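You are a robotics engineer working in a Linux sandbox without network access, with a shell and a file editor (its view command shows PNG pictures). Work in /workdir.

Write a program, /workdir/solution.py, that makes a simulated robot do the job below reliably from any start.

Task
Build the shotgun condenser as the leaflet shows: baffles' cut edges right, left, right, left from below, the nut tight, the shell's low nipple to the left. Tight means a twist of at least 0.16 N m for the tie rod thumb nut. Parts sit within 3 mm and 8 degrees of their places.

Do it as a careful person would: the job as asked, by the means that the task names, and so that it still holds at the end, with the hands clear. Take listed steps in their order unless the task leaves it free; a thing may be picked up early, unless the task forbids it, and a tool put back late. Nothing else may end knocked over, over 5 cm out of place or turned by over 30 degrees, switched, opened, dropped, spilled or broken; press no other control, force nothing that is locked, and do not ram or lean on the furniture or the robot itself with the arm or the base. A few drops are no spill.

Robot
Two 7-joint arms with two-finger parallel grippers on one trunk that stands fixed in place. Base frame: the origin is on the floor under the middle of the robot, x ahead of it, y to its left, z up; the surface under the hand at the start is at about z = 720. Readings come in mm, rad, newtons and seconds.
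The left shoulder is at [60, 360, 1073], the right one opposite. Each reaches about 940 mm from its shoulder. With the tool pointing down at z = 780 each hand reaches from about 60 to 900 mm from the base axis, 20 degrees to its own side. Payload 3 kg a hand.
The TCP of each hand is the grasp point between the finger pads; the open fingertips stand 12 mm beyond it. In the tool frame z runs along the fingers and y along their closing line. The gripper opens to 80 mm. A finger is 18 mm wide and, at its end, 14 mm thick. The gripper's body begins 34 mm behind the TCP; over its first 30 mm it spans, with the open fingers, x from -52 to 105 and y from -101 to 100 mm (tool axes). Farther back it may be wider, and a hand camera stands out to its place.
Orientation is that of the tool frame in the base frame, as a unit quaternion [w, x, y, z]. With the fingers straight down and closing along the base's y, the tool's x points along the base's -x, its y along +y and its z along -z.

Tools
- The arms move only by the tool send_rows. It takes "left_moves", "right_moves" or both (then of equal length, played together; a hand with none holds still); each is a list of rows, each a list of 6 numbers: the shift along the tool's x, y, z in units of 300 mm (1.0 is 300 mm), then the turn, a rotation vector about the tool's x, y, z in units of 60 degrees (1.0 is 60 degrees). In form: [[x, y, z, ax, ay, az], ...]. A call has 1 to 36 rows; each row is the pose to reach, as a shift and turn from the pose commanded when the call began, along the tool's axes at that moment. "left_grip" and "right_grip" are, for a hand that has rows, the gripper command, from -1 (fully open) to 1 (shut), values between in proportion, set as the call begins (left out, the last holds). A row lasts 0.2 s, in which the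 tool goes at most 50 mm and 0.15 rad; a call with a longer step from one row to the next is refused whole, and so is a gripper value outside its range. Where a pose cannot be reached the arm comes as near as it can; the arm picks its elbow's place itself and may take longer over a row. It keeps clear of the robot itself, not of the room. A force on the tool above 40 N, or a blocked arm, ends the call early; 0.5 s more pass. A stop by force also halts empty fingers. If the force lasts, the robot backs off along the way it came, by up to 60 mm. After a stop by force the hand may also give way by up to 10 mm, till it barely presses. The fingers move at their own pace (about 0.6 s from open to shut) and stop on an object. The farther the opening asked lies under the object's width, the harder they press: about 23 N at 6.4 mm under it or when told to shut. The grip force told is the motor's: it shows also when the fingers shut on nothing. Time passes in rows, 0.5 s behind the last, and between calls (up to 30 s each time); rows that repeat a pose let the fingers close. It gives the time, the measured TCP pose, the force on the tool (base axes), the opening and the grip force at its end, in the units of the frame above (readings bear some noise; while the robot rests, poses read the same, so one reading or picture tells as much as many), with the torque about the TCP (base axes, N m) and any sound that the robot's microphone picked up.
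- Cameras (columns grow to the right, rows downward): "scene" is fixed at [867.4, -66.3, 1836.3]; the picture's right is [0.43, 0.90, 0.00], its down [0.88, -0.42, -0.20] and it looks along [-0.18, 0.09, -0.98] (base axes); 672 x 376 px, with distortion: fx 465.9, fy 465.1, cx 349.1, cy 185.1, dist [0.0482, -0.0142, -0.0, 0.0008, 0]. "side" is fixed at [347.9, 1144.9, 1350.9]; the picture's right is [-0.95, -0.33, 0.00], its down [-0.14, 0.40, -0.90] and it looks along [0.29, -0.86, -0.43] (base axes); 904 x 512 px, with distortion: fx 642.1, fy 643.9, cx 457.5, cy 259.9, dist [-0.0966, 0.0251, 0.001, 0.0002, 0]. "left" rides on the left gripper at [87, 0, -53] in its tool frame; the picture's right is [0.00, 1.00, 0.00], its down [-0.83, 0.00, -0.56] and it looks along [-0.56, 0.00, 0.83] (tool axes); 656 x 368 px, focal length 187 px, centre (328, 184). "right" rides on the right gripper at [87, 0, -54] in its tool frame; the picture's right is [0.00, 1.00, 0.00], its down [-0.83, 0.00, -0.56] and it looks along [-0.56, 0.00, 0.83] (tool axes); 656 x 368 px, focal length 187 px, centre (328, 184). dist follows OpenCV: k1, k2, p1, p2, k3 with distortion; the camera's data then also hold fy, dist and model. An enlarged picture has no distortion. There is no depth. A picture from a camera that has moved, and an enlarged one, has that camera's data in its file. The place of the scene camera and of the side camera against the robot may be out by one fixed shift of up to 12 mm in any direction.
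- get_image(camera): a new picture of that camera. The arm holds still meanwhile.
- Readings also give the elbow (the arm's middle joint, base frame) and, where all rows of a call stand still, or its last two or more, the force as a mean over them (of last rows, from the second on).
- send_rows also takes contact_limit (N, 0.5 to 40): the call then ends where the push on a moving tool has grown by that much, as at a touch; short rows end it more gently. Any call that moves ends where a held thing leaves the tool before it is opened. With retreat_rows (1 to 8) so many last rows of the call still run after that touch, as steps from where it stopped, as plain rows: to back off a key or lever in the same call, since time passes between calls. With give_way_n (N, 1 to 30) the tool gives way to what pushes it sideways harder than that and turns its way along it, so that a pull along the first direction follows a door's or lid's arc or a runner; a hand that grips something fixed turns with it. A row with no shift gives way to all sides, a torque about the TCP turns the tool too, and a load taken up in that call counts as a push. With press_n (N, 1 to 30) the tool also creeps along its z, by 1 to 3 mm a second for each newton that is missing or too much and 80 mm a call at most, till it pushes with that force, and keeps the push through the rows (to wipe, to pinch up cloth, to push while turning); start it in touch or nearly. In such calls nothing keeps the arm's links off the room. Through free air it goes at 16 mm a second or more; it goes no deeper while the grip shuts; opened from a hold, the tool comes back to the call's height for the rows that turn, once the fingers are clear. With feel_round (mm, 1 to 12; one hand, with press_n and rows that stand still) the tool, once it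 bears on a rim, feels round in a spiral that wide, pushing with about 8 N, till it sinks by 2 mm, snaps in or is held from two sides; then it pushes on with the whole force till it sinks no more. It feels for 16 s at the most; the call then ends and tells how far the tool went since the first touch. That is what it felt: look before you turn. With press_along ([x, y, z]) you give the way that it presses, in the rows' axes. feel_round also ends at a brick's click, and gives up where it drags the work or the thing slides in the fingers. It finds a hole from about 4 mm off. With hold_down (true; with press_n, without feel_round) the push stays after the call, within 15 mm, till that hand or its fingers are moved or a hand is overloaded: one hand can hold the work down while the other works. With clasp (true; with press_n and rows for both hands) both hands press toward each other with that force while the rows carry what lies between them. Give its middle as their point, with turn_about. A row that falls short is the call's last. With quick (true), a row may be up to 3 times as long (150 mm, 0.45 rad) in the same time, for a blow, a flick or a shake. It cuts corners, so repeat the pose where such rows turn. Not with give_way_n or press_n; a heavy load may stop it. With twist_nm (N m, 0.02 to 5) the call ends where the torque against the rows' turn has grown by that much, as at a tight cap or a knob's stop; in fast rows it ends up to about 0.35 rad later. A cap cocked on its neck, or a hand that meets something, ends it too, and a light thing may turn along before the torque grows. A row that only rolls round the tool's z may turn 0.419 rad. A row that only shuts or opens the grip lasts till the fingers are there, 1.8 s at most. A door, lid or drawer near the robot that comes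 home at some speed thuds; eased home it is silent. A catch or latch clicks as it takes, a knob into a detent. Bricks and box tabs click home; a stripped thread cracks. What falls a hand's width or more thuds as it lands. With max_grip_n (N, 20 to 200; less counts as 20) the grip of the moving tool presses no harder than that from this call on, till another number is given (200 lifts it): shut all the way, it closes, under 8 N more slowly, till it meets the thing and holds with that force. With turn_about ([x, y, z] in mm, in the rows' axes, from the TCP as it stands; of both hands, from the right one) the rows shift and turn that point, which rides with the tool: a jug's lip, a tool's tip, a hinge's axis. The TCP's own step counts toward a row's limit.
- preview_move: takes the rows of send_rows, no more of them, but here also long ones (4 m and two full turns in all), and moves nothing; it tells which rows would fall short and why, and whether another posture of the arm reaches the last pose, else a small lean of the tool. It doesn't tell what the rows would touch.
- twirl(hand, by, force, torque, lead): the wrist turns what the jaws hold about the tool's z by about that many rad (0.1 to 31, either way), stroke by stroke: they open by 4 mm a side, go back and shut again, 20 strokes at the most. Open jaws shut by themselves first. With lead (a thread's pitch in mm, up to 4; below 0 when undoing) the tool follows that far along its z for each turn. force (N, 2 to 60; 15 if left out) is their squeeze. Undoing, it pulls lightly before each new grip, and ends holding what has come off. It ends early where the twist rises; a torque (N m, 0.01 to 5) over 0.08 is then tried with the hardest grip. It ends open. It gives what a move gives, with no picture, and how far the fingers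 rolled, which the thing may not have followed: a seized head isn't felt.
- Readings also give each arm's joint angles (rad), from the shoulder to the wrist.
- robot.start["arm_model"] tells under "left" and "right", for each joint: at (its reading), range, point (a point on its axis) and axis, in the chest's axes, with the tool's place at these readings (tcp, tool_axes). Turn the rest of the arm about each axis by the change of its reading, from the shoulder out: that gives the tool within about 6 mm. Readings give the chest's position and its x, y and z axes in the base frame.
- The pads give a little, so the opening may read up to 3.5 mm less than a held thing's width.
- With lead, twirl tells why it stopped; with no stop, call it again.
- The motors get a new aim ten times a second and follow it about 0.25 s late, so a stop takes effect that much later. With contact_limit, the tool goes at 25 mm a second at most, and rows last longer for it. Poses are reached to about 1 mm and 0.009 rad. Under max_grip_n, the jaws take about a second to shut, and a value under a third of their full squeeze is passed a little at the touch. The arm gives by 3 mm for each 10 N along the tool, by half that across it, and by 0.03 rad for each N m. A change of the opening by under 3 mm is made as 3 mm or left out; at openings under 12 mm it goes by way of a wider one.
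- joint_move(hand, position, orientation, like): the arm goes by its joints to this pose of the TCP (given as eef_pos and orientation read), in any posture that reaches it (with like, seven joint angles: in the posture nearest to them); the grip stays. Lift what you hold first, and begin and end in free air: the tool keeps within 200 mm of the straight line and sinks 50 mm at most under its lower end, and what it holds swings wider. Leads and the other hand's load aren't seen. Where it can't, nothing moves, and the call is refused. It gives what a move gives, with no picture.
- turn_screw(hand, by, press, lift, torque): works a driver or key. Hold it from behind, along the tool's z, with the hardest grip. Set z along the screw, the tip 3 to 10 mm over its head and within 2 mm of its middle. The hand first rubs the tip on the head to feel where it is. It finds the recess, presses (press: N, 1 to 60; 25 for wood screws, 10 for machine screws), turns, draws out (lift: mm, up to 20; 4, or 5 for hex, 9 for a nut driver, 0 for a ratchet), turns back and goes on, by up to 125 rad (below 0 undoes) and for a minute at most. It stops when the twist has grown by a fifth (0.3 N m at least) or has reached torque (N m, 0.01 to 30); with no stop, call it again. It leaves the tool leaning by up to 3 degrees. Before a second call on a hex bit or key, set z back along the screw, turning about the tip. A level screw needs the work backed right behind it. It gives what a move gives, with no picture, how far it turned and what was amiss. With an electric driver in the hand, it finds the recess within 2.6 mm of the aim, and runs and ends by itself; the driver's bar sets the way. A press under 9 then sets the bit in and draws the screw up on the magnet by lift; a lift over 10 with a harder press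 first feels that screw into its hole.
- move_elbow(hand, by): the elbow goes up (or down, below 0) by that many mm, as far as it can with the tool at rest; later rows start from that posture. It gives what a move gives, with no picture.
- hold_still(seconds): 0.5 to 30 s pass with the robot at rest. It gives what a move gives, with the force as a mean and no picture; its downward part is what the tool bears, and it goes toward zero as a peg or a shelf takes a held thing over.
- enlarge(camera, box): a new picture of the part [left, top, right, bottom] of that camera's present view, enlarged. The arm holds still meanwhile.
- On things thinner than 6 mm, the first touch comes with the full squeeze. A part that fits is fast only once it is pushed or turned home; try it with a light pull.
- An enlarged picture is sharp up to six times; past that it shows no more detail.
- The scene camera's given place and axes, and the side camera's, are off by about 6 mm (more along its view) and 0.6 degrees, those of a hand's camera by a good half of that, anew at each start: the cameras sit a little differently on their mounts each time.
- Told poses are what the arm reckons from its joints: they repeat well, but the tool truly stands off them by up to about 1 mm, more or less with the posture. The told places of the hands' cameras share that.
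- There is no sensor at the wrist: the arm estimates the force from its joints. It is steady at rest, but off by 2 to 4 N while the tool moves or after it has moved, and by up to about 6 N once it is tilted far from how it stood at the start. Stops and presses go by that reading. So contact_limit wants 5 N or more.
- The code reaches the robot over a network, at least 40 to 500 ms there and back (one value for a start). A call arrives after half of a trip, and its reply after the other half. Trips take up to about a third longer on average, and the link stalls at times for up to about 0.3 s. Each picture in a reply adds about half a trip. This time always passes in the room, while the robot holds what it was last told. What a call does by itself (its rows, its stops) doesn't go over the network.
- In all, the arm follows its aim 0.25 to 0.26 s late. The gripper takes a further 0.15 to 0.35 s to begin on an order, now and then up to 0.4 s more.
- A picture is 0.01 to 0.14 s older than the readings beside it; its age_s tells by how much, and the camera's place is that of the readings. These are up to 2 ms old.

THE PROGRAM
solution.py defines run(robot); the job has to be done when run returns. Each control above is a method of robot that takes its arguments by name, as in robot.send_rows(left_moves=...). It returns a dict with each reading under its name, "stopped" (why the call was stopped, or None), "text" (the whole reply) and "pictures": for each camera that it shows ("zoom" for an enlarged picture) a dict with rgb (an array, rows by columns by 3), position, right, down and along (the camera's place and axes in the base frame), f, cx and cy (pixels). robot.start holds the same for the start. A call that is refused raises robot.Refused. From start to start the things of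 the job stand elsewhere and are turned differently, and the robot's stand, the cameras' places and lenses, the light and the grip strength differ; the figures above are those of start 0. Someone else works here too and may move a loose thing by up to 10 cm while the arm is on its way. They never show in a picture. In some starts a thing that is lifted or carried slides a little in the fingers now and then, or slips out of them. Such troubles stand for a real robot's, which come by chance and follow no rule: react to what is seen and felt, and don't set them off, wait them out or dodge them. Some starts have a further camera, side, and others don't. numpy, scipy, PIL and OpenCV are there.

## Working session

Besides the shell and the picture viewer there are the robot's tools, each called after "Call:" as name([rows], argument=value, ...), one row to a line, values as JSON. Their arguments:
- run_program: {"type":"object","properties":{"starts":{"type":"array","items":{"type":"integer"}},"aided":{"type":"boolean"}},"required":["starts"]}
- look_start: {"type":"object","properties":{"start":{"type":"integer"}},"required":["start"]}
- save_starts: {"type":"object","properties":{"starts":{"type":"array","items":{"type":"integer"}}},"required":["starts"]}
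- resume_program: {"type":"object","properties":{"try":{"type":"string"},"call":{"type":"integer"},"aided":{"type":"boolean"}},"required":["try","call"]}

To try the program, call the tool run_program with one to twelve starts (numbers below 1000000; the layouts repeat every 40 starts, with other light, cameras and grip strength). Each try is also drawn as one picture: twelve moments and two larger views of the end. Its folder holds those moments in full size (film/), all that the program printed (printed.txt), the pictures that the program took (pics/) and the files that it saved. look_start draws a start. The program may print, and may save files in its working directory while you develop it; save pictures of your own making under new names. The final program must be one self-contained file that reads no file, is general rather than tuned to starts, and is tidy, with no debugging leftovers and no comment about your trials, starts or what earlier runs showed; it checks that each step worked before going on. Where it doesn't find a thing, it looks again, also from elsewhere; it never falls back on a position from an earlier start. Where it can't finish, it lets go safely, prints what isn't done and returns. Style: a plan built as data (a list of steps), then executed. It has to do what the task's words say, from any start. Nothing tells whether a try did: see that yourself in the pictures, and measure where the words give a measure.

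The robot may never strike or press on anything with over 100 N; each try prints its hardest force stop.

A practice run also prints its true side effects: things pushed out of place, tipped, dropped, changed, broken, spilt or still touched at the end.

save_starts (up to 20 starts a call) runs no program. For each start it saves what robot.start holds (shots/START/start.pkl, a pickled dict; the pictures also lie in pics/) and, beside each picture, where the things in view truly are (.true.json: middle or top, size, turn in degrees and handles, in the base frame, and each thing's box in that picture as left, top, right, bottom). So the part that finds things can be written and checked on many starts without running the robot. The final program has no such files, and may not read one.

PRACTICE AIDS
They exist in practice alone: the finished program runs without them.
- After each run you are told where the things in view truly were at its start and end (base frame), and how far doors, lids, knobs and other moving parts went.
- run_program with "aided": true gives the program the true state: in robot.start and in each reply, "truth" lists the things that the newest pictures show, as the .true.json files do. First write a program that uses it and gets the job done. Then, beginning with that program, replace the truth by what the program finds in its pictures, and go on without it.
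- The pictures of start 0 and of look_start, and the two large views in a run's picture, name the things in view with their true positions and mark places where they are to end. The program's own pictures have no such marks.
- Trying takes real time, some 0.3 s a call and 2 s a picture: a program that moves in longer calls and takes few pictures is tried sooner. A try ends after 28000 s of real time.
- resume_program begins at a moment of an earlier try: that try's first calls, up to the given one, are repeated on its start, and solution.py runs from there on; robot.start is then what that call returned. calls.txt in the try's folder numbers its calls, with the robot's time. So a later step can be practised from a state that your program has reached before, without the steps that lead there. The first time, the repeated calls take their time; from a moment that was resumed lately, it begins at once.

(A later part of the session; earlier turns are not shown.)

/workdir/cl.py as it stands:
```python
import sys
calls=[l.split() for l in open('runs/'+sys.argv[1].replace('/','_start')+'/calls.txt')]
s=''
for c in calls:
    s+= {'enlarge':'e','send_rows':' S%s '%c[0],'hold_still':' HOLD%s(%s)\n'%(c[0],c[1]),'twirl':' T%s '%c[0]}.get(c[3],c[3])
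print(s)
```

```bash
cd /workdir && ls runs/024_start74; cat runs/024_start74/printed.txt; python3 cl.py 024/74 | tail -8; grep -n twirl runs/024_start74/calls.txt | head -5; tail -90 runs/024_start74/calls.txt | cut -c1-220
```

```text
calls.txt
film
film.png
pics
printed.txt
solution.py
thumb nut tight: the arm fell short
thumb nut tight: the arm fell short
thumb nut tight: the arm fell short
thumb nut tight: the arm fell short
Done.
 S1  S2 e S4 e S6 e S8 e S10 e S12 e S14 eeeeeee S22 eeeeeee S30 eeeeeeeee S40  S41 e S43 e S45 e S47 e S49 eeee S54 eeee S59 eeeeeeeeeeeeee S74 e S76  S77  S78 eeeeee S85 eee S89 ee S92  S93 eee S97 e S99  S100  S101 eee S105 eee S109 eee S113 ee S116  S117 eee S121 e S123  S124  S125 eee S129 eee S133 ee S136  S137 eee S141 e S143  S144  S145 eee S149 eee S153 ee S156  S157 eee S161 e S163  S164  S165 eee S169 ee S172  S173 eee S177 e S179  S180  S181 eee S185 eee S189  S190  S191 eee S195 e S197  S198  S199 eee S203 ee S206  S207 eee S211 e S213  S214  S215 eee S219 eee S223  S224  S225 eee S229 e S231  S232  S233 eee S237 ee S240  S241 eee S245 e S247  S248  S249 eee S253 eee S257  S258  S259 eee S263 e S265  S266  S267 eee S271 ee S274  S275 eee S279 e S281  S282  S283 eee S287 eee S291  S292  S293 eee S297 e S299  S300  S301 eee S305 ee S308  S309 eee S313  S314 e S316  S317  S318 eeeee S324 eee S328  S329  S330 eee S334 e S336  S337  S338 eee S342 e S344  S345 eee S349 eee S353  T354  S355  T356  S357  T358  S359  T360  S361  T362  S363  T364  S365  HOLD366(877.2)
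 S367  S368  HOLD369(881.3)
 S370 joint_move S372 eee S376  T377  S378  T379  S380  S381  S382  S383  S384  S385  T386  S387  T388  S389  T390  S391  T392  S393  T394  S395  HOLD396(1259.2)
 S397  S398  HOLD399(1263.4)
 S400 joint_move S402 eee S406  T407  S408  T409  S410  T411  S412  S413  S414  S415  S416  S417  S418 eee S422 e S424  S425  S426 eee S430 eee S434  S435 ee S438  S439 ee S442 e S444  S445  S446 eee S450 ee S453  S454 eee S458 
354:354 685.6 s twirl
356:356 716.9 s twirl
358:358 748.4 s twirl
360:360 779.7 s twirl
362:362 811.3 s twirl
369 881.3 s hold_still
370 883.3 s send_rows
371 887.5 s joint_move
372 889.9 s send_rows
373 890.3 s enlarge
374 890.7 s enlarge
375 891.2 s enlarge
376 893.5 s send_rows
377 952.4 s twirl
378 956.2 s send_rows
379 991.5 s twirl
380 994.0 s send_rows
381 995.4 s send_rows
382 997.5 s send_rows
383 1003.3 s send_rows
384 1004.7 s send_rows
385 1008.0 s send_rows
386 1041.5 s twirl
387 1044.3 s send_rows
388 1079.2 s twirl
389 1082.0 s send_rows
390 1126.2 s twirl
391 1129.1 s send_rows
392 1200.9 s twirl
393 1202.5 s send_rows
394 1255.9 s twirl
395 1257.9 s send_rows
396 1259.2 s hold_still
397 1261.0 s send_rows
398 1262.1 s send_rows
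399 1263.4 s hold_still
400 1265.4 s send_rows
401 1269.6 s joint_move
402 1272.0 s send_rows
403 1272.3 s enlarge
404 1272.7 s enlarge
405 1273.2 s enlarge
406 1275.5 s send_rows
407 1350.6 s twirl
408 1354.6 s send_rows
409 1423.8 s twirl
410 1427.9 s send_rows
411 1466.5 s twirl
412 1468.7 s send_rows
413 1470.1 s send_rows
414 1472.7 s send_rows
415 1478.9 s send_rows
416 1480.8 s send_rows
417 1484.0 s send_rows
418 1485.6 s send_rows
419 1486.0 s enlarge
420 1486.4 s enlarge
421 1486.8 s enlarge
422 1493.0 s send_rows
423 1493.3 s enlarge
424 1502.1 s send_rows
425 1504.0 s send_rows
426 1508.9 s send_rows
427 1509.2 s enlarge
428 1509.7 s enlarge
429 1510.1 s enlarge
430 1513.2 s send_rows
431 1513.5 s enlarge
432 1514.0 s enlarge
433 1514.4 s enlarge
434 1524.2 s send_rows
435 1529.5 s send_rows
436 1529.8 s enlarge
437 1530.3 s enlarge
438 1532.4 s send_rows
439 1534.0 s send_rows
440 1534.4 s enlarge
441 1534.8 s enlarge
442 1541.5 s send_rows
443 1541.9 s enlarge
444 1545.1 s send_rows
445 1546.4 s send_rows
446 1552.4 s send_rows
447 1552.7 s enlarge
448 1553.1 s enlarge
449 1553.6 s enlarge
450 1560.2 s send_rows
451 1560.6 s enlarge
452 1561.0 s enlarge
453 1563.5 s send_rows
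454 1565.2 s send_rows
455 1565.5 s enlarge
456 1566.0 s enlarge
457 1566.4 s enlarge
458 1570.8 s send_rows
```

```bash
cd /workdir && grep -h -A2 "^.*twirl" runs/02[0-2]_start*/printed.txt | cut -c1-420 | head -60
```

```text
(no output)
```

```bash
cd /workdir && ls runs | awk -F_ '{print $1}' | sort | uniq -c | tail -12; grep -l twirl runs/*/printed.txt | tail -20; for f in $(grep -l twirl runs/*/printed.txt | tail -3); do echo $f; grep -A12 -m1 twirl $f | cut -c1-600; done
```

```text
     12 013
     12 014
     12 015
     12 016
      1 017
      1 018
     12 019
      1 020
      1 021
     12 022
     10 023
     12 024
```

```bash
cd /workdir && for d in runs/02[34]_start*; do echo -n "$d: "; grep -c twirl $d/calls.txt | tr '\n' ' '; awk '$4=="twirl"{printf "%.0f ", $2-p} {p=$2}' $d/calls.txt; echo; done; cat src/resume.py; cat resume.txt; cat build.py; sed -n 1,82p src/dev_log.py
```

```text
runs/023_start30: 0 
runs/023_start31: 7 29 29 30 29 30 45 27 
runs/023_start32: 6 30 31 30 31 31 34 
runs/023_start33: 7 29 28 29 28 28 54 41 
runs/023_start34: 7 30 30 30 30 30 34 48 
runs/023_start35: 7 30 30 30 29 29 44 42 
runs/023_start36: 6 30 31 30 30 30 24 
runs/023_start37: 7 30 30 30 31 30 33 34 
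runs/023_start38: 7 30 30 30 30 30 33 29 
runs/023_start39: 7 30 30 30 30 30 52 45 
runs/024_start68: 6 28 28 28 28 28 26 
runs/024_start69: 7 29 29 30 30 29 34 47 
runs/024_start70: 7 30 30 30 30 30 45 36 
runs/024_start71: 7 30 29 29 30 30 44 40 
runs/024_start72: 7 30 30 30 30 30 33 33 
runs/024_start73: 7 30 30 31 29 30 32 33 
runs/024_start74: 16 29 28 29 28 29 60 59 35 34 35 44 72 53 75 69 39 
runs/024_start75: 0 
runs/024_start76: 7 28 28 28 28 29 44 43 
runs/024_start77: 7 30 30 30 30 30 47 44 
runs/024_start78: 7 29 30 29 29 29 34 30 
runs/024_start79: 7 30 30 30 30 30 65 43 
KINDS_BY_NAME = {k.name: k for k in (TUBE, SPACER, BAFFLE, SHEET, NUT, SHELL, CONE)}
RESUME = open("/workdir/resume.txt").read().split()
_init = Job.__init__
def _resumed(self, robot, plan):
    now = robot.start; first = pickle.load(open(f"/workdir/shots/{int(RESUME[0].split('start')[1]) % 40}/start.pkl", "rb"))
    robot.start = first; _init(self, robot, plan); robot.start = now
    S = pickle.load(open(f"/workdir/runs/{RESUME[0]}/states.pkl", "rb"))[int(RESUME[1])]
    now = robot.hold_still(seconds=0.5)
    for k, h in S["hands"].items():
        hand = self.hands[k]; hand.set_station(h["station"]); hand.mount, hand.calibrated, hand.camera_in_tool = h["mount"], h["calibrated"], h["camera_in_tool"]
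        hand.read(now); hand.aim = hand.measured
    self.hand = self.hands[S["side"]]
    self.loose = [Part(KINDS_BY_NAME[n], p) for n, p in S["loose"]]; self.built = [Part(KINDS_BY_NAME[n], p) for n, p in S["built"]]
    while self.to_do[0].name != S["step"]: self.to_do.pop(0)
    if len(RESUME) > 2: del self.to_do[int(RESUME[2]):]
    robot.start = first; globals()["T0"] = time.time(); self.lost_at[BAFFLE] = np.array([50., 250, 40])
Job.__init__ = _resumed
019_start7 446 1
import sys,glob,re,pickle
parts=sorted(glob.glob('src/[0-9]*.py'))
text='\n'.join(open(p).read().rstrip('\n')+'\n\n' for p in parts).rstrip('\n')+'\n'
if sys.argv[1:]==['final']:
    text=''.join(l for l in text.splitlines(True) if not l.rstrip().endswith('#dev'))
else:
    keys={}
    for a in sys.argv[1:]:
        if a.split('=')[0] in ('seed','limit'): keys[a.split('=')[0]]=int(a.split('=')[1])
        elif '=' in a:
            n,v=a.split('='); keys[n]=[]
            for s in v.split(','):
                st=pickle.load(open(f'shots/{s}/start.pkl','rb')); keys[n].append([round(float(x)) for x in list(st['left_eef_pos'])+list(st['right_eef_pos'])])
    text+=f'\nKEYS = {keys!r}\n'
    for n in ['dev_log']+[a for a in sys.argv[1:] if '=' not in a]: text+='\n'+open(f'src/{n}.py').read()
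open('solution.py','w').write(text); compile(text,'solution.py','exec'); print(len(text.splitlines()),'lines')
import pickle, time, re
SEEN = set()
np.set_printoptions(precision=2, suppress=True, linewidth=170)
LOG = []; NOTES = open("notes.txt", "w"); TAG = [""]; CLOCK = [0.0]; CALLS = [0]
def note(*a):
    print("%6.1f c%d p%d" % (CLOCK[0], CALLS[0], len(LOG) - 1), *[round(float(x), 2) if isinstance(x, (float, np.floating)) else '[' + ' '.join('%.2f' % y for y in x) + ']' if isinstance(x, np.ndarray) else x for x in a], file=NOTES, flush=True)
def show(p): return '[' + ' '.join('%.1f' % x for x in np.r_[p[:3, 3], rotation_of(p)]) + ']'
_look = Hand.look
def _logged(self, points, blockers, *a, **k):
    v = _look(self, points, blockers, *a, **k)
    LOG.append(dict(tag=TAG[0], side=self.side, station=self.station, mount=self.mount, pose=self.pose, gap=self.gap, blockers=v.blockers.members, extra={}, count=len(self.tiles)))
    if len(self.tiles) > 1 and apart(told_pose(self.tiles[0]), told_pose(self.tiles[-1]))[0] > 0.45: note('TILES', self.tiles[0]['cy'] - self.tiles[1]['cy'], apart(told_pose(self.tiles[0]), told_pose(self.tiles[-1])))
    pickle.dump(LOG, open("log.pkl", "wb"))
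    return v
Hand.look = _logged
class Spy:
    def __init__(s, r): s.r = r; s.start = r.start; s.Refused = r.Refused
    def __getattr__(s, n):
        f = getattr(s.r, n)
        def g(**k):
            r = f(**k); CALLS[0] += 1; CLOCK[0] = r.get("clock") or CLOCK[0]
            odd = [l for l in told(r) if re.sub(r"[-\d.]+", "", l)[:40] not in SEEN or "thud" in l]
            SEEN.update(re.sub(r"[-\d.]+", "", l)[:40] for l in odd)
            if odd: note("TOLD", n, [l[:150] for l in odd])
            if r.get("stopped"): note("STOP", n, r["stopped"][:70])
            return r
        return g

STATES = {}
T0 = time.time()
def save_state(job):
    note("wall", time.time() - T0, "cpu", time.process_time())
    STATES[CALLS[0]] = dict(step=job.to_do[0].name, side=job.hand and job.hand.side, loose=[(p.kind.name, p.pose) for p in job.loose], built=[(p.kind.name, p.pose) for p in job.built],
        hands={k: dict(station=h.station, mount=h.mount, calibrated=h.calibrated, camera_in_tool=h.camera_in_tool) for k, h in job.hands.items()})
    pickle.dump(STATES, open("states.pkl", "wb")); pickle.dump(LOG, open("log.pkl", "wb"))

def told(r): return [l for l in r["text"].splitlines() if not l.startswith(("left", "right", "chest", "clock", "stops so far"))]
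def note_choice(cost, part, c):
    d = c.drop
    note("choose", cost, c.hand.side, show(part.pose), "pick", tool_angles(c.pick).round(), "hold", c.hold[:3, 3].round(1), round(tool_angles(c.hold)[1]), "open", c.opening,
         *(("drop", tool_angles(d.tool).round(), d.pose[:3, 3].round(1), "seat" if d.target.final else "lying" if d.target.lying else "upright", round(angle_between(d.pose[:3, 2], Z))) if d else ("GRAB",)))
import random
RNG = random.Random(1); DEV = dict(inject=False, high=False, unwind=False)
def prepare(job):
    key = [round(x) for x in job.robot.start["left_eef_pos"] + job.robot.start["right_eef_pos"]] if isinstance(job.robot.start["left_eef_pos"], list) else [round(x) for x in np.r_[job.robot.start["left_eef_pos"], job.robot.start["right_eef_pos"]]]
    for name in DEV: DEV[name] = any(np.abs(np.subtract(k, key)).max() <= 1 for k in KEYS.get(name, []))
    RNG.seed(sum(key) + KEYS.get("seed", 0)); note("DEV", DEV)
    if DEV["unwind"]:
        hand = job.hands["left"]; hand.move(hand.pose @ turn(Z, -100) @ turn(Y, 30)); hand.unwind()
DROPPED = set()
def inject(job, step):
    if not job.carry or not job.carry.drop: return
    if DEV["inject"] and step.name not in DROPPED and RNG.random() < (0.25 if step.kind in (SPACER, BAFFLE) else 0.45):
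        DROPPED.add(step.name); job.hand.drop_row = RNG.randint(4, 20); return
    if not DEV["high"] or step.name in DROPPED or RNG.random() > (0.22 if step.kind in (TUBE, SPACER, BAFFLE) else 0.4): return
    DROPPED.add(step.name); hand = job.hand
    h, a, r = RNG.uniform(60, 180), RNG.uniform(0, 360), RNG.uniform(0, 30)
    start = hand.pose; end = shift(*apply(turn(Z, a), (r, 0, h))) @ start
    hand.move(*[raised(start, k) for k in (2, 5, 10, 18, 30, 55)], hand.within_reach(end))
    note("INJECT", step.name, h, job.held.middle)
    hand.grip(min(80, hand.gap + 4))
    raise Mishap("injected drop")
_move = Hand.move
def _dropping(self, *poses, step=45.0, **k):
    row, self.drop_row = getattr(self, "drop_row", None), None
    if row is None: return _move(self, *poses, step=step, **k)
    steps = self.path([self.pose, *poses], step); row = min(row, len(steps) - 2)
    _move(self, *steps[:row - 2], step=step)
    _move(self, *steps[row - 2: row + 2], step=step, opening=self.gap + 5)
    note("INJECT row", row, "of", len(steps))
    raise Mishap("injected drop")
Hand.move = _dropping
_recover = Work.recover
def _noted(self):
    if self.carry: note("AT", self.held.middle.round(), "low", round(self.held.cloud[:, 2].min()))
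    _recover(self)
Work.recover = _noted
_guarded = Hand.look
def _guard(self, *a, **k):
    if time.time() - T0 > KEYS.get("limit", 4500): note("WALL LIMIT"); raise SystemError("wall limit")
    return _guarded(self, *a, **k)
Hand.look = _guard
```

```bash
cd /workdir && grep -h "twirl" runs/01[3-9]_start*/notes.txt | grep -v TOLD | cut -c1-330 | awk 'NR<=400' | grep -v "^$" | sed -n 1,45p
```

```text
 566.5 c393 p125 twirl [0.1 -0.3 155.8 -134.6 -118.8 0.0] 34.9 ['fingers rolled: 17.802', 'strokes: 7']
 632.6 c395 p125 twirl [0.1 -0.4 154.1 135.6 118.2 -1.7] 34.9 ['fingers rolled: 17.802', 'strokes: 7']
 700.4 c397 p125 STOP twirl the twist at the wrist rose to the torque asked for
 700.4 c397 p125 twirl [0.3 -0.7 156.1 94.4 153.0 0.5] 34.9 ['fingers rolled: 10.926', 'strokes: 9', 'stopped: the twist at the wrist rose to the torque asked for']
 796.0 c439 p132 STOP twirl the twist at the wrist rose to the torque asked for
 796.0 c439 p132 twirl [-0.2 0.1 156.8 -23.2 -178.4 -0.4] 35.0 ['fingers rolled: 3.229', 'strokes: 4', 'stopped: the twist at the wrist rose to the torque asked for']
 876.9 c454 p134 twirl [-0.9 -0.6 156.9 135.3 118.7 -0.4] 34.9 ['fingers rolled: 14.661', 'strokes: 6']
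 951.1 c456 p134 twirl [-0.1 -0.3 156.2 -141.6 110.6 -0.2] 35.0 ['fingers rolled: 12.2', 'strokes: 8']
1016.4 c458 p134 twirl [0.0 0.2 157.5 134.9 118.7 -0.6] 35.0 ['fingers rolled: 14.661', 'strokes: 6']
1076.3 c473 p136 STOP twirl the twist at the wrist rose to the torque asked for
1076.3 c473 p136 twirl [-0.1 0.2 156.8 -55.4 171.1 0.3] 35.2 ['fingers rolled: 2.356', 'strokes: 5', 'stopped: the twist at the wrist rose to the torque asked for']
 628.5 c410 p134 twirl [0.5 -1.1 154.2 -139.3 -113.2 0.4] 35.2 ['fingers rolled: 17.977', 'strokes: 7']
 693.6 c412 p134 twirl [0.6 -0.8 155.0 -139.2 -113.4 0.2] 35.2 ['fingers rolled: 17.977', 'strokes: 7']
 713.8 c414 p134 STOP twirl it turns too hard, or the strokes slip, at about 0.18 N m
 713.8 c414 p134 twirl [0.6 -1.0 155.2 131.0 123.5 -0.2] 36.0 ['fingers rolled: 1.571', 'strokes: 3', 'stopped: it turns too hard, or the strokes slip, at about 0.18 N m']
 619.8 c396 p120 twirl [0.2 0.1 153.2 -141.5 -110.7 -0.3] 35.3 ['fingers rolled: 17.977', 'strokes: 7']
 686.5 c398 p120 twirl [0.4 0.3 154.4 141.3 111.2 0.1] 35.0 ['fingers rolled: 17.977', 'strokes: 7']
 717.8 c400 p120 STOP twirl the twist at the wrist rose to the torque asked for
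 717.8 c400 p120 twirl [0.1 -0.4 155.1 22.9 -178.4 -0.3] 34.7 ['fingers rolled: 3.211', 'strokes: 4', 'stopped: the twist at the wrist rose to the torque asked for']
 686.4 c409 p123 twirl [0.3 0.6 152.8 -125.0 -128.8 -0.0] 35.1 ['fingers rolled: 17.628', 'strokes: 7']
 751.7 c411 p123 twirl [0.2 -0.4 153.7 125.7 128.6 -1.2] 35.4 ['fingers rolled: 17.628', 'strokes: 7']
 796.0 c413 p123 STOP twirl the twist at the wrist rose to the torque asked for
 796.0 c413 p123 twirl [-0.4 0.4 155.6 81.8 160.0 -0.5] 34.8 ['fingers rolled: 7.505', 'strokes: 5', 'stopped: the twist at the wrist rose to the torque asked for']
 627.0 c399 p123 twirl [1.3 0.2 155.5 164.3 -70.9 3.0] 35.0 ['fingers rolled: 19.199', 'strokes: 7']
 698.7 c402 p123 twirl [-0.3 1.0 156.7 163.9 -73.0 2.5] 35.2 ['fingers rolled: 19.199', 'strokes: 7']
 763.2 c405 p123 STOP twirl the twist at the wrist rose to the torque asked for
 763.2 c405 p123 twirl [0.3 0.2 160.4 162.2 74.1 2.7] 34.4 ['fingers rolled: 11.188', 'strokes: 7', 'stopped: the twist at the wrist rose to the torque asked for']
 862.2 c560 p168 twirl [-0.2 0.0 154.4 -140.0 -112.2 -0.6] 35.3 ['fingers rolled: 17.977', 'strokes: 7']
 927.3 c562 p168 twirl [-0.4 0.5 154.9 -139.6 -113.7 0.2] 34.8 ['fingers rolled: 17.977', 'strokes: 7']
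 955.6 c564 p168 STOP twirl the twist at the wrist rose to the torque asked for
 955.6 c564 p168 twirl [-0.3 0.0 156.1 -115.0 138.1 -0.2] 34.8 ['fingers rolled: 2.775', 'strokes: 4', 'stopped: the twist at the wrist rose to the torque asked for']
 570.4 c379 p114 twirl [-0.1 -0.7 153.4 -135.5 -117.5 -0.4] 35.1 ['fingers rolled: 17.802', 'strokes: 7']
 637.4 c381 p114 twirl [0.2 0.5 152.6 -135.4 -118.3 0.5] 34.9 ['fingers rolled: 17.802', 'strokes: 7']
 696.7 c383 p114 STOP twirl the twist at the wrist rose to the torque asked for
 696.7 c383 p114 twirl [0.2 -0.2 154.7 -152.0 95.4 -0.1] 34.6 ['fingers rolled: 7.749', 'strokes: 7', 'stopped: the twist at the wrist rose to the torque asked for']
 615.1 c342 p106 twirl [-0.3 -0.1 153.9 125.0 128.9 -1.0] 36.0 ['fingers rolled: 17.802', 'strokes: 7']
 682.4 c344 p106 twirl [-0.5 0.2 154.3 125.1 128.7 0.1] 35.0 ['fingers rolled: 17.802', 'strokes: 7']
 713.2 c346 p106 STOP twirl the twist at the wrist rose to the torque asked for
 713.2 c346 p106 twirl [-1.0 0.1 155.6 14.1 179.2 0.1] 34.8 ['fingers rolled: 3.7', 'strokes: 4', 'stopped: the twist at the wrist rose to the torque asked for']
 779.0 c348 p106 STOP twirl the twist at the wrist rose to the torque asked for
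 779.0 c348 p106 twirl [-1.5 0.2 155.3 -179.1 16.6 0.7] 34.5 ['fingers rolled: 8.029', 'strokes: 8', 'stopped: the twist at the wrist rose to the torque asked for']
 564.5 c331 p106 twirl [0.5 -0.7 153.6 -115.6 -137.6 1.1] 34.8 ['fingers rolled: 17.628', 'strokes: 7']
 628.0 c333 p106 twirl [0.3 -0.3 153.9 -116.4 -137.1 1.3] 34.8 ['fingers rolled: 17.628', 'strokes: 7']
 705.2 c335 p106 twirl [0.6 -0.6 154.5 -172.9 49.4 0.2] 34.8 ['fingers rolled: 11.589', 'strokes: 9']
 775.3 c337 p106 STOP twirl the twist at the wrist rose to the torque asked for
```

```bash
cd /workdir && grep -H "SHORT" runs/0*_start*/notes.txt | cut -c1-260 | tail -30; python3 - <<'E'
import pickle,numpy as np
s=pickle.load(open('shots/34/start.pkl','rb'))
for side in ('left','right'):
    m=s['arm_model'][side]
    print(side,{k:(np.round(v,2).tolist() if k in('at','range','tool_axes','tcp') else None) for k,v in m.items()}, np.round(m['axis'][6],2))
E
```

```text
runs/022_start61/notes.txt: 477.2 c311 p111 SHORT [-10.6 0.0 187.5 -0.0 135.0 0.0] [-13.0 -1.8 186.7 0.4 135.1 -0.2] 0 [1.051, 0.798, -0.604, 1.677, -0.511, 0.161, 1.218]
runs/022_start61/notes.txt: 621.2 c416 p140 SHORT [-0.1 -0.4 161.2 46.4 -173.7 -0.2] [0.6 -0.2 166.7 46.6 -173.5 -0.6] 0 [0.391, 0.813, 0.063, 1.297, -0.045, 1.037, -0.059]
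runs/022_start61/notes.txt: 877.3 c460 p145 SHORT [131.1 -256.2 141.8 -94.9 144.6 6.0] [132.0 -259.1 141.2 -94.5 144.8 5.9] 0 [0.105, 1.093, -0.12, 0.88, 0.253, 1.108, -1.203]
runs/022_start61/notes.txt: 944.2 c493 p153 SHORT [0.0 -0.4 185.0 -0.0 -179.8 -0.5] [0.7 -0.2 188.1 -0.3 -179.9 -0.5] 0 [0.696, 0.817, -0.375, 1.288, 0.311, 1.091, 0.297]
runs/022_start62/notes.txt: 168.4 c93 p61 SHORT [10.9 11.6 161.9 155.6 90.3 0.1] [10.8 10.8 157.9 155.7 90.3 0.0] 0 [-0.056, 0.749, 0.705, 1.655, -0.571, 0.955, -1.23]
runs/022_start62/notes.txt: 213.0 c113 p66 SHORT [10.7 -11.8 161.4 -89.7 -155.9 -0.6] [10.9 -11.8 158.1 -89.6 -155.9 -0.5] 0 [0.115, 0.723, 0.541, 1.602, -0.442, 0.944, -0.234]
runs/022_start62/notes.txt: 243.9 c133 p71 SHORT [-10.5 -11.3 162.1 46.3 -173.6 -0.2] [-11.4 -10.5 158.7 46.3 -173.6 -0.2] 0 [0.321, 0.606, 0.288, 1.71, -0.211, 0.862, 1.223]
runs/022_start62/notes.txt: 272.8 c153 p76 SHORT [-13.4 13.0 161.5 -69.1 -166.2 -0.0] [-13.1 13.6 158.0 -68.9 -166.2 -0.0] 0 [0.117, 0.604, 0.48, 1.773, -0.356, 0.853, -0.024]
runs/022_start62/notes.txt: 934.8 c408 p132 SHORT [-1.4 -0.4 213.0 -44.9 174.0 -0.7] [-4.9 -0.5 208.0 45.0 -174.2 0.9] 0 [0.405, 0.534, 0.195, 1.665, -0.133, 0.96, 0.145]
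runs/022_start63/notes.txt: 160.4 c106 p62 SHORT [14.0 -13.2 135.6 62.4 152.5 -9.4] [14.1 -13.8 139.0 62.7 152.2 -9.3] 0 [0.222, 1.065, 0.377, 1.061, -0.295, 0.799, -0.232]
runs/022_start63/notes.txt: 838.7 c364 p121 SHORT [0.2 -0.0 156.7 92.5 153.3 -1.1] [-1.4 1.2 157.3 -167.7 -64.1 -0.5] 5 [0.414, 1.323, 0.182, 0.401, -0.187, 1.428, -1.922]
runs/022_start63/notes.txt:1082.5 c412 p127 SHORT [-0.2 -0.4 160.6 -45.1 166.2 3.6] [-1.4 -0.7 157.2 -45.2 166.2 3.7] 0 [0.197, 1.073, 0.492, 0.983, -0.475, 1.042, 0.11]
runs/022_start63/notes.txt:1130.1 c430 p131 SHORT [-2.1 0.2 212.7 -45.7 165.0 2.0] [-6.3 3.2 206.7 -46.0 165.7 2.9] 0 [0.223, 0.99, 0.457, 0.988, -0.421, 1.101, 0.091]
runs/022_start64/notes.txt: 159.7 c106 p62 SHORT [11.4 -10.2 134.9 85.1 150.6 -7.0] [11.7 -9.6 138.1 85.2 150.8 -6.8] 0 [0.482, 1.161, 0.396, 0.836, -0.342, 1.072, -0.253]
runs/022_start64/notes.txt: 163.6 c110 p63 SHORT [12.4 -10.3 163.1 85.2 150.9 -6.7] [10.8 -9.8 160.0 85.2 150.8 -6.8] 0 [0.478, 1.124, 0.4, 0.846, -0.335, 1.098, -0.253]
runs/022_start64/notes.txt: 231.0 c158 p75 SHORT [-11.4 14.2 163.0 -67.6 -166.8 1.4] [-12.8 13.9 159.9 -67.6 -166.7 0.8] 0 [0.532, 1.033, 0.267, 0.946, -0.239, 1.19, -0.007]
runs/022_start64/notes.txt: 849.8 c408 p130 SHORT [0.8 0.8 159.4 -23.2 178.4 0.3] [0.2 0.3 156.0 23.3 -178.4 -0.4] 0 [0.279, 0.557, 0.058, 1.766, -0.04, 0.82, 0.099]
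runs/022_start64/notes.txt: 873.2 c419 p133 SHORT [-0.3 0.1 184.8 23.3 -178.3 0.5] [-0.1 -0.3 188.2 23.8 -177.9 0.3] 0 [0.278, 0.511, 0.061, 1.749, -0.044, 0.894, 0.096]
runs/022_start64/notes.txt: 877.1 c423 p134 SHORT [-0.3 0.2 213.1 23.7 -178.0 0.5] [0.7 -0.5 210.1 23.8 -177.9 0.7] 0 [0.278, 0.482, 0.061, 1.731, -0.044, 0.941, 0.098]
runs/022_start65/notes.txt: 188.4 c126 p67 SHORT [-8.9 -9.7 133.2 -46.5 173.6 0.5] [-8.8 -9.9 136.4 -46.5 173.5 0.4] 0 [0.634, 0.946, 0.166, 1.148, -0.162, 1.063, 1.328]
runs/022_start65/notes.txt: 192.3 c130 p68 SHORT [-8.8 -10.1 161.4 -46.6 173.4 0.5] [-9.2 -9.0 157.9 -46.5 173.4 0.6] 0 [0.632, 0.911, 0.168, 1.152, -0.157, 1.091, 1.326]
runs/022_start65/notes.txt: 262.3 c173 p79 SHORT [-1.3 295.1 62.0 -110.0 142.5 -0.0] [-1.6 296.0 64.9 -110.1 142.2 0.3] 0 [0.393, 0.618, -0.044, 1.958, 0.044, 0.571, 1.63]
runs/022_start65/notes.txt: 592.0 c359 p144 SHORT [-260.3 593.3 318.5 -0.7 179.9 0.1] [-257.1 594.6 318.5 -0.3 179.8 0.1] 0 [-0.195, -0.656, -0.079, 2.74, -0.054, 1.058, -0.234]
runs/022_start66/notes.txt: 195.7 c112 p64 SHORT [11.8 -11.8 161.4 89.7 156.0 -0.0] [11.3 -11.3 157.8 89.6 155.8 0.1] 0 [0.168, 0.902, 0.396, 1.225, -0.349, 1.077, -0.457]
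runs/022_start66/notes.txt: 226.0 c132 p69 SHORT [-9.2 -10.1 161.7 46.2 -173.9 0.3] [-9.6 -9.3 158.6 46.3 -173.8 0.4] 0 [0.344, 0.787, 0.129, 1.368, -0.101, 0.991, 1.005]
runs/022_start66/notes.txt: 253.1 c152 p74 SHORT [-12.2 11.9 161.7 69.3 165.5 0.1] [-12.3 12.3 157.9 69.2 165.5 0.1] 0 [0.154, 0.768, 0.34, 1.449, -0.286, 0.962, -0.23]
runs/022_start66/notes.txt: 921.6 c408 p131 SHORT [-5.3 -2.4 210.3 -33.7 150.2 7.7] [-8.6 0.8 204.5 -33.8 150.8 8.2] 0 [0.55, 0.696, 0.014, 1.557, -0.136, 0.44, 0.227]
runs/022_start67/notes.txt: 157.3 c86 p57 SHORT [10.5 11.8 134.5 155.5 90.1 0.7] [9.2 10.6 136.9 -155.6 -90.4 -0.7] 0 [0.194, 0.801, 0.616, 1.578, -0.55, 0.937, -1.096]
runs/022_start67/notes.txt: 229.7 c130 p68 SHORT [-10.8 -12.1 161.7 46.7 -173.1 -0.4] [-11.8 -11.0 158.4 46.7 -173.1 -0.3] 0 [0.552, 0.665, 0.22, 1.597, -0.161, 0.908, 1.347]
runs/022_start67/notes.txt: 924.3 c430 p143 SHORT [0.6 0.4 213.1 46.7 -173.8 -0.1] [0.6 0.3 209.9 -46.7 173.8 0.1] 0 [0.438, 0.278, 0.03, 2.053, -0.01, 0.812, -0.049]Traceback (most recent call last):
  File "<stdin>", line 2, in <module>
FileNotFoundError: [Errno 2] No such file or directory: 'shots/34/start.pkl'
```

```bash
cd /workdir && for f in runs/0*_start*/notes.txt; do awk -v f=$f '/ twirl \[/{t=$0; n=NR} /SHORT/{ if (NR-n<=2 && n>0) {print f; print "   " substr(t,1,170); print "   " substr($0,1,220)} }' $f; done | tail -90; ls shots; python3 - <<'E'
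import pickle,numpy as np,glob
s=pickle.load(open(sorted(glob.glob('shots/*/start.pkl'))[0],'rb'))
for side in ('left','right'):
    m=s['arm_model'][side]
    print(side,{k:(np.round(v,2).tolist() if k in('at','range','tool_axes','tcp') else None) for k,v in m.items()}, np.round(m['axis'][6],2))
E
```

```text
runs/016_start18/notes.txt
    758.4 c350 p119 twirl [-0.2 -0.8 154.9 -154.3 -91.3 -0.1] 34.9 ['fingers rolled: 18.151', 'strokes: 7']
    761.1 c351 p119 SHORT [-0.0 -0.2 155.9 -124.9 129.5 -0.2] [-1.3 -0.9 155.0 -169.5 -59.2 -0.1] 9 [1.648, 1.552, -1.609, 2.049, 1.543, 1.6, 2.07]
runs/022_start63/notes.txt
    835.8 c363 p121 twirl [0.4 0.6 157.7 -171.9 53.1 -3.7] 35.0 ['fingers rolled: 7.505', 'strokes: 6']
    838.7 c364 p121 SHORT [0.2 -0.0 156.7 92.5 153.3 -1.1] [-1.4 1.2 157.3 -167.7 -64.1 -0.5] 5 [0.414, 1.323, 0.182, 0.401, -0.187, 1.428, -1.922]
0
1
10
11
12
13
14
15
16
17
18
19
2
20
21
22
23
24
25
26
27
28
29
3
4
5
6
7
8
9
left {'at': [0.02, 0.08, 0.0, 2.21, 0.0, 0.85, 0.02], 'range': [[-2.86, 2.86], [-1.73, 1.73], [-2.86, 2.86], [0.1, 3.04], [-2.86, 2.86], [-0.58, 3.12], [-3.65, 2.08]], 'point': None, 'axis': None, 'slides': None, 'tcp': [599.4, 349.3, -89.4], 'tool_axes': [[-1.0, -0.0, -0.0], [-0.0, 1.0, -0.0], [0.0, -0.0, -1.0]]} [-0.  0.  1.]
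right {'at': [0.19, 0.03, 0.08, 2.14, -0.0, 0.97, 0.28], 'range': [[-2.86, 2.86], [-1.73, 1.73], [-2.86, 2.86], [0.1, 3.04], [-2.86, 2.86], [-0.58, 3.12], [-3.65, 2.08]], 'point': None, 'axis': None, 'slides': None, 'tcp': [584.0, -213.2, -42.6], 'tool_axes': [[-1.0, 0.0, 0.0], [0.0, 1.0, 0.0], [-0.0, 0.0, -1.0]]} [-0.  0. -1.]
```

```bash
cd /workdir && cat runs/024_start68/printed.txt; python3 cl.py 024/68; cat fin.py; grep -n "def overhead" -A12 src/50_holds.py; cat ed.py
```

```text
baffle 1, cut edge right: stopped in row 12 (left hand): the held thing left the tool; the commanded pose is now the measured one
baffle 4, cut edge left: the fingers met something on their way down
baffle 4, cut edge left: the baffle is no longer where it was
spacer 5: stopped in row 1 (left hand): the force on the tool passed its limit at 40 N (the readings are from after the stop); the commanded pose is now the measured one
Done.
 S1  S2 e S4 e S6 e S8 e S10 e S12 e S14 eeeeeee S22 eeeeeee S30 eeeeeeeee S40  S41 e S43 e S45 e S47 e S49 eeee S54 eeee S59 eeeeeeeeeeeeee S74 e S76  S77  S78 eeeeee S85 eee S89 ee S92  S93 eee S97 e S99  S100  S101 eee S105 eee S109 ee S112  S113 eee S117 e S119  S120  S121 eee S125 eee S129 ee S132  S133 eee S137 e S139  S140  S141 eee S145 eee S149 ee S152  S153 eee S157 e S159  S160  S161 eee S165 ee S168  S169 eee S173 e S175  S176  S177  HOLD178(278.6)
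 S179  S180  S181 eeeeeee S189 e S191 e S193  S194  S195 eee S199 eee S203  S204  S205 eee S209 e S211  S212  S213 eee S217 eee S221 ee S224  S225 eee S229 e S231  S232  S233 eee S237 eee S241  S242  S243 eee S247 e S249  S250  S251 eee S255 ee S258  S259 eee S263 e S265  S266  S267  S268 eee S272 eee S276  S277  S278 eee S282 e S284  S285  S286 eee S290  S291 eee S295  S296 eee S300 e S302  HOLD303(508.0)
 S304  S305 e HOLD307(521.2)
 S308  S309 eeeeeeeee S319 e S321 e S323  S324  S325 ee S328 ee S331 ee S334  S335  S336  S337 e S339  S340  S341 eee S345  S346  S347 eee S351 e S353  S354  S355  S356  HOLD357(655.8)
 S358  S359 eeeeeeeeeeeeeeeee S377 e S379 e S381  S382  S383 eee S387 ee S390  S391 eee S395  S396 e S398  S399  S400 eeeee S406 eee S410  S411  S412 eee S416 e S418  S419  S420 eee S424 eee S428 ee S431  S432 eee S436 eee S440  T441  S442  T443  S444  T445  S446  T447  S448  T449  S450  T451  S452  S453  S454  S455  S456  S457  S458 eee S462 e S464  S465  S466 eee S470 eee S474  S475 ee S478  S479 ee S482 e S484  S485  S486 eee S490 ee S493  S494 eee S498 
from dev import *
def pics_of(d):
    calls=[l.split() for l in open(d+'/calls.txt')]
    en=[int(c[0]) for c in calls if c[3]=='enlarge']
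    files=sorted(glob.glob(d+'/pics/*_zoom.png'),key=lambda f:int(f.split('/')[-1].split('_')[0]))
    assert len(en)==len(files),(len(en),len(files))
    return dict(zip(en,files))
def picture(P,calls):
    F=[P[c] for c in calls]; p=json.load(open(F[-1][:-3]+'json')); p['cy']=json.load(open(F[0][:-3]+'json'))['cy']
    p['rgb']=pieced([cv2.imread(f)[:,:,::-1] for f in F]); return p
def bgr(p): return p['rgb'].clip(0,255).astype(np.uint8)[:,:,::-1].copy()
if __name__=='__main__':
    d='runs/'+sys.argv[1].replace('/','_start'); P=pics_of(d); ims=[]
    for a in sys.argv[2:]:
        r=[int(x) for x in a.split('-')]; ims.append(bgr(picture(P,range(r[0],r[-1]+1))))
    H=max(i.shape[0] for i in ims); ims=[np.pad(i,((0,H-i.shape[0]),(0,0),(0,0))) for i in ims]
    montage(ims,3,'v/a.png',0.8,sys.argv[2:])
26:def overhead(tool, top, kind=None, hold=None):
27-    """The tool's pose raised till the hand and what it holds pass over the given top."""
28-    lowest = lowest_point(tool)
29-    if hold is not None:
30-        lowest = min(lowest, apply(tool @ inverse(hold), kind.shape.cloud)[:, 2].min())
31-    return raised(tool, max(0.0, top + HEADROOM - lowest))
32-
33-
34-def cheapest(options, work_out, bound=np.inf):
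35-    """The best of (cost, option) pairs, where work_out gives an option's further cost and its result."""
36-    best = None
37-    for cost, option in sorted(options, key=lambda pair: pair[0]):
38-        if cost >= bound:
def sub(path, old, new, count=1):
    path='src/'+path if not path.startswith('src/') else path
    t=open(path).read()
    assert old in t, (path, old)
    open(path,'w').write(t.replace(old,new,count))
def between(path, a, b, new):
    path='src/'+path if not path.startswith('src/') else path
    t=open(path).read()
    i=t.index(a); j=t.index(b,i) if b else len(t)
    open(path,'w').write(t[:i]+new+t[j:])
```

```bash
cd /workdir && sed -n 300,385p runs/024_start68/calls.txt | grep -v enlarge; timeout 100 python3 fin.py 024/68 337-337 320-320 342-344 348-350 352-352 378-378
```

```text
300 502.8 s send_rows
302 506.9 s send_rows
303 508.0 s hold_still
304 511.0 s send_rows
305 517.9 s send_rows
307 521.2 s hold_still
308 523.4 s send_rows
309 524.6 s send_rows
319 576.0 s send_rows
321 584.1 s send_rows
323 588.6 s send_rows
324 590.5 s send_rows
325 596.2 s send_rows
328 599.4 s send_rows
331 602.1 s send_rows
334 604.0 s send_rows
335 605.4 s send_rows
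336 613.3 s send_rows
337 615.4 s send_rows
339 619.6 s send_rows
340 621.3 s send_rows
341 626.3 s send_rows
345 631.7 s send_rows
346 632.9 s send_rows
347 634.3 s send_rows
351 645.2 s send_rows
353 648.8 s send_rows
354 652.0 s send_rows
355 653.7 s send_rows
356 654.7 s send_rows
357 655.8 s hold_still
358 658.2 s send_rows
359 659.9 s send_rows
377 685.4 s send_rows
379 692.5 s send_rows
381 695.2 s send_rows
382 696.4 s send_rows
383 703.5 s send_rowsTraceback (most recent call last):
  File "/workdir/fin.py", line 15, in <module>
    r=[int(x) for x in a.split('-')]; ims.append(bgr(picture(P,range(r[0],r[-1]+1))))
                                                     ~~~~~~~^^^^^^^^^^^^^^^^^^^^^^^
  File "/workdir/fin.py", line 9, in picture
    F=[P[c] for c in calls]; p=json.load(open(F[-1][:-3]+'json')); p['cy']=json.load(open(F[0][:-3]+'json'))['cy']
       ~^^^
KeyError: 337
```

```bash
cd /workdir && timeout 100 python3 fin.py 024/68 338-338 342-344 348-350 352-352 378-378 380-380
```

```text
(no output)
```

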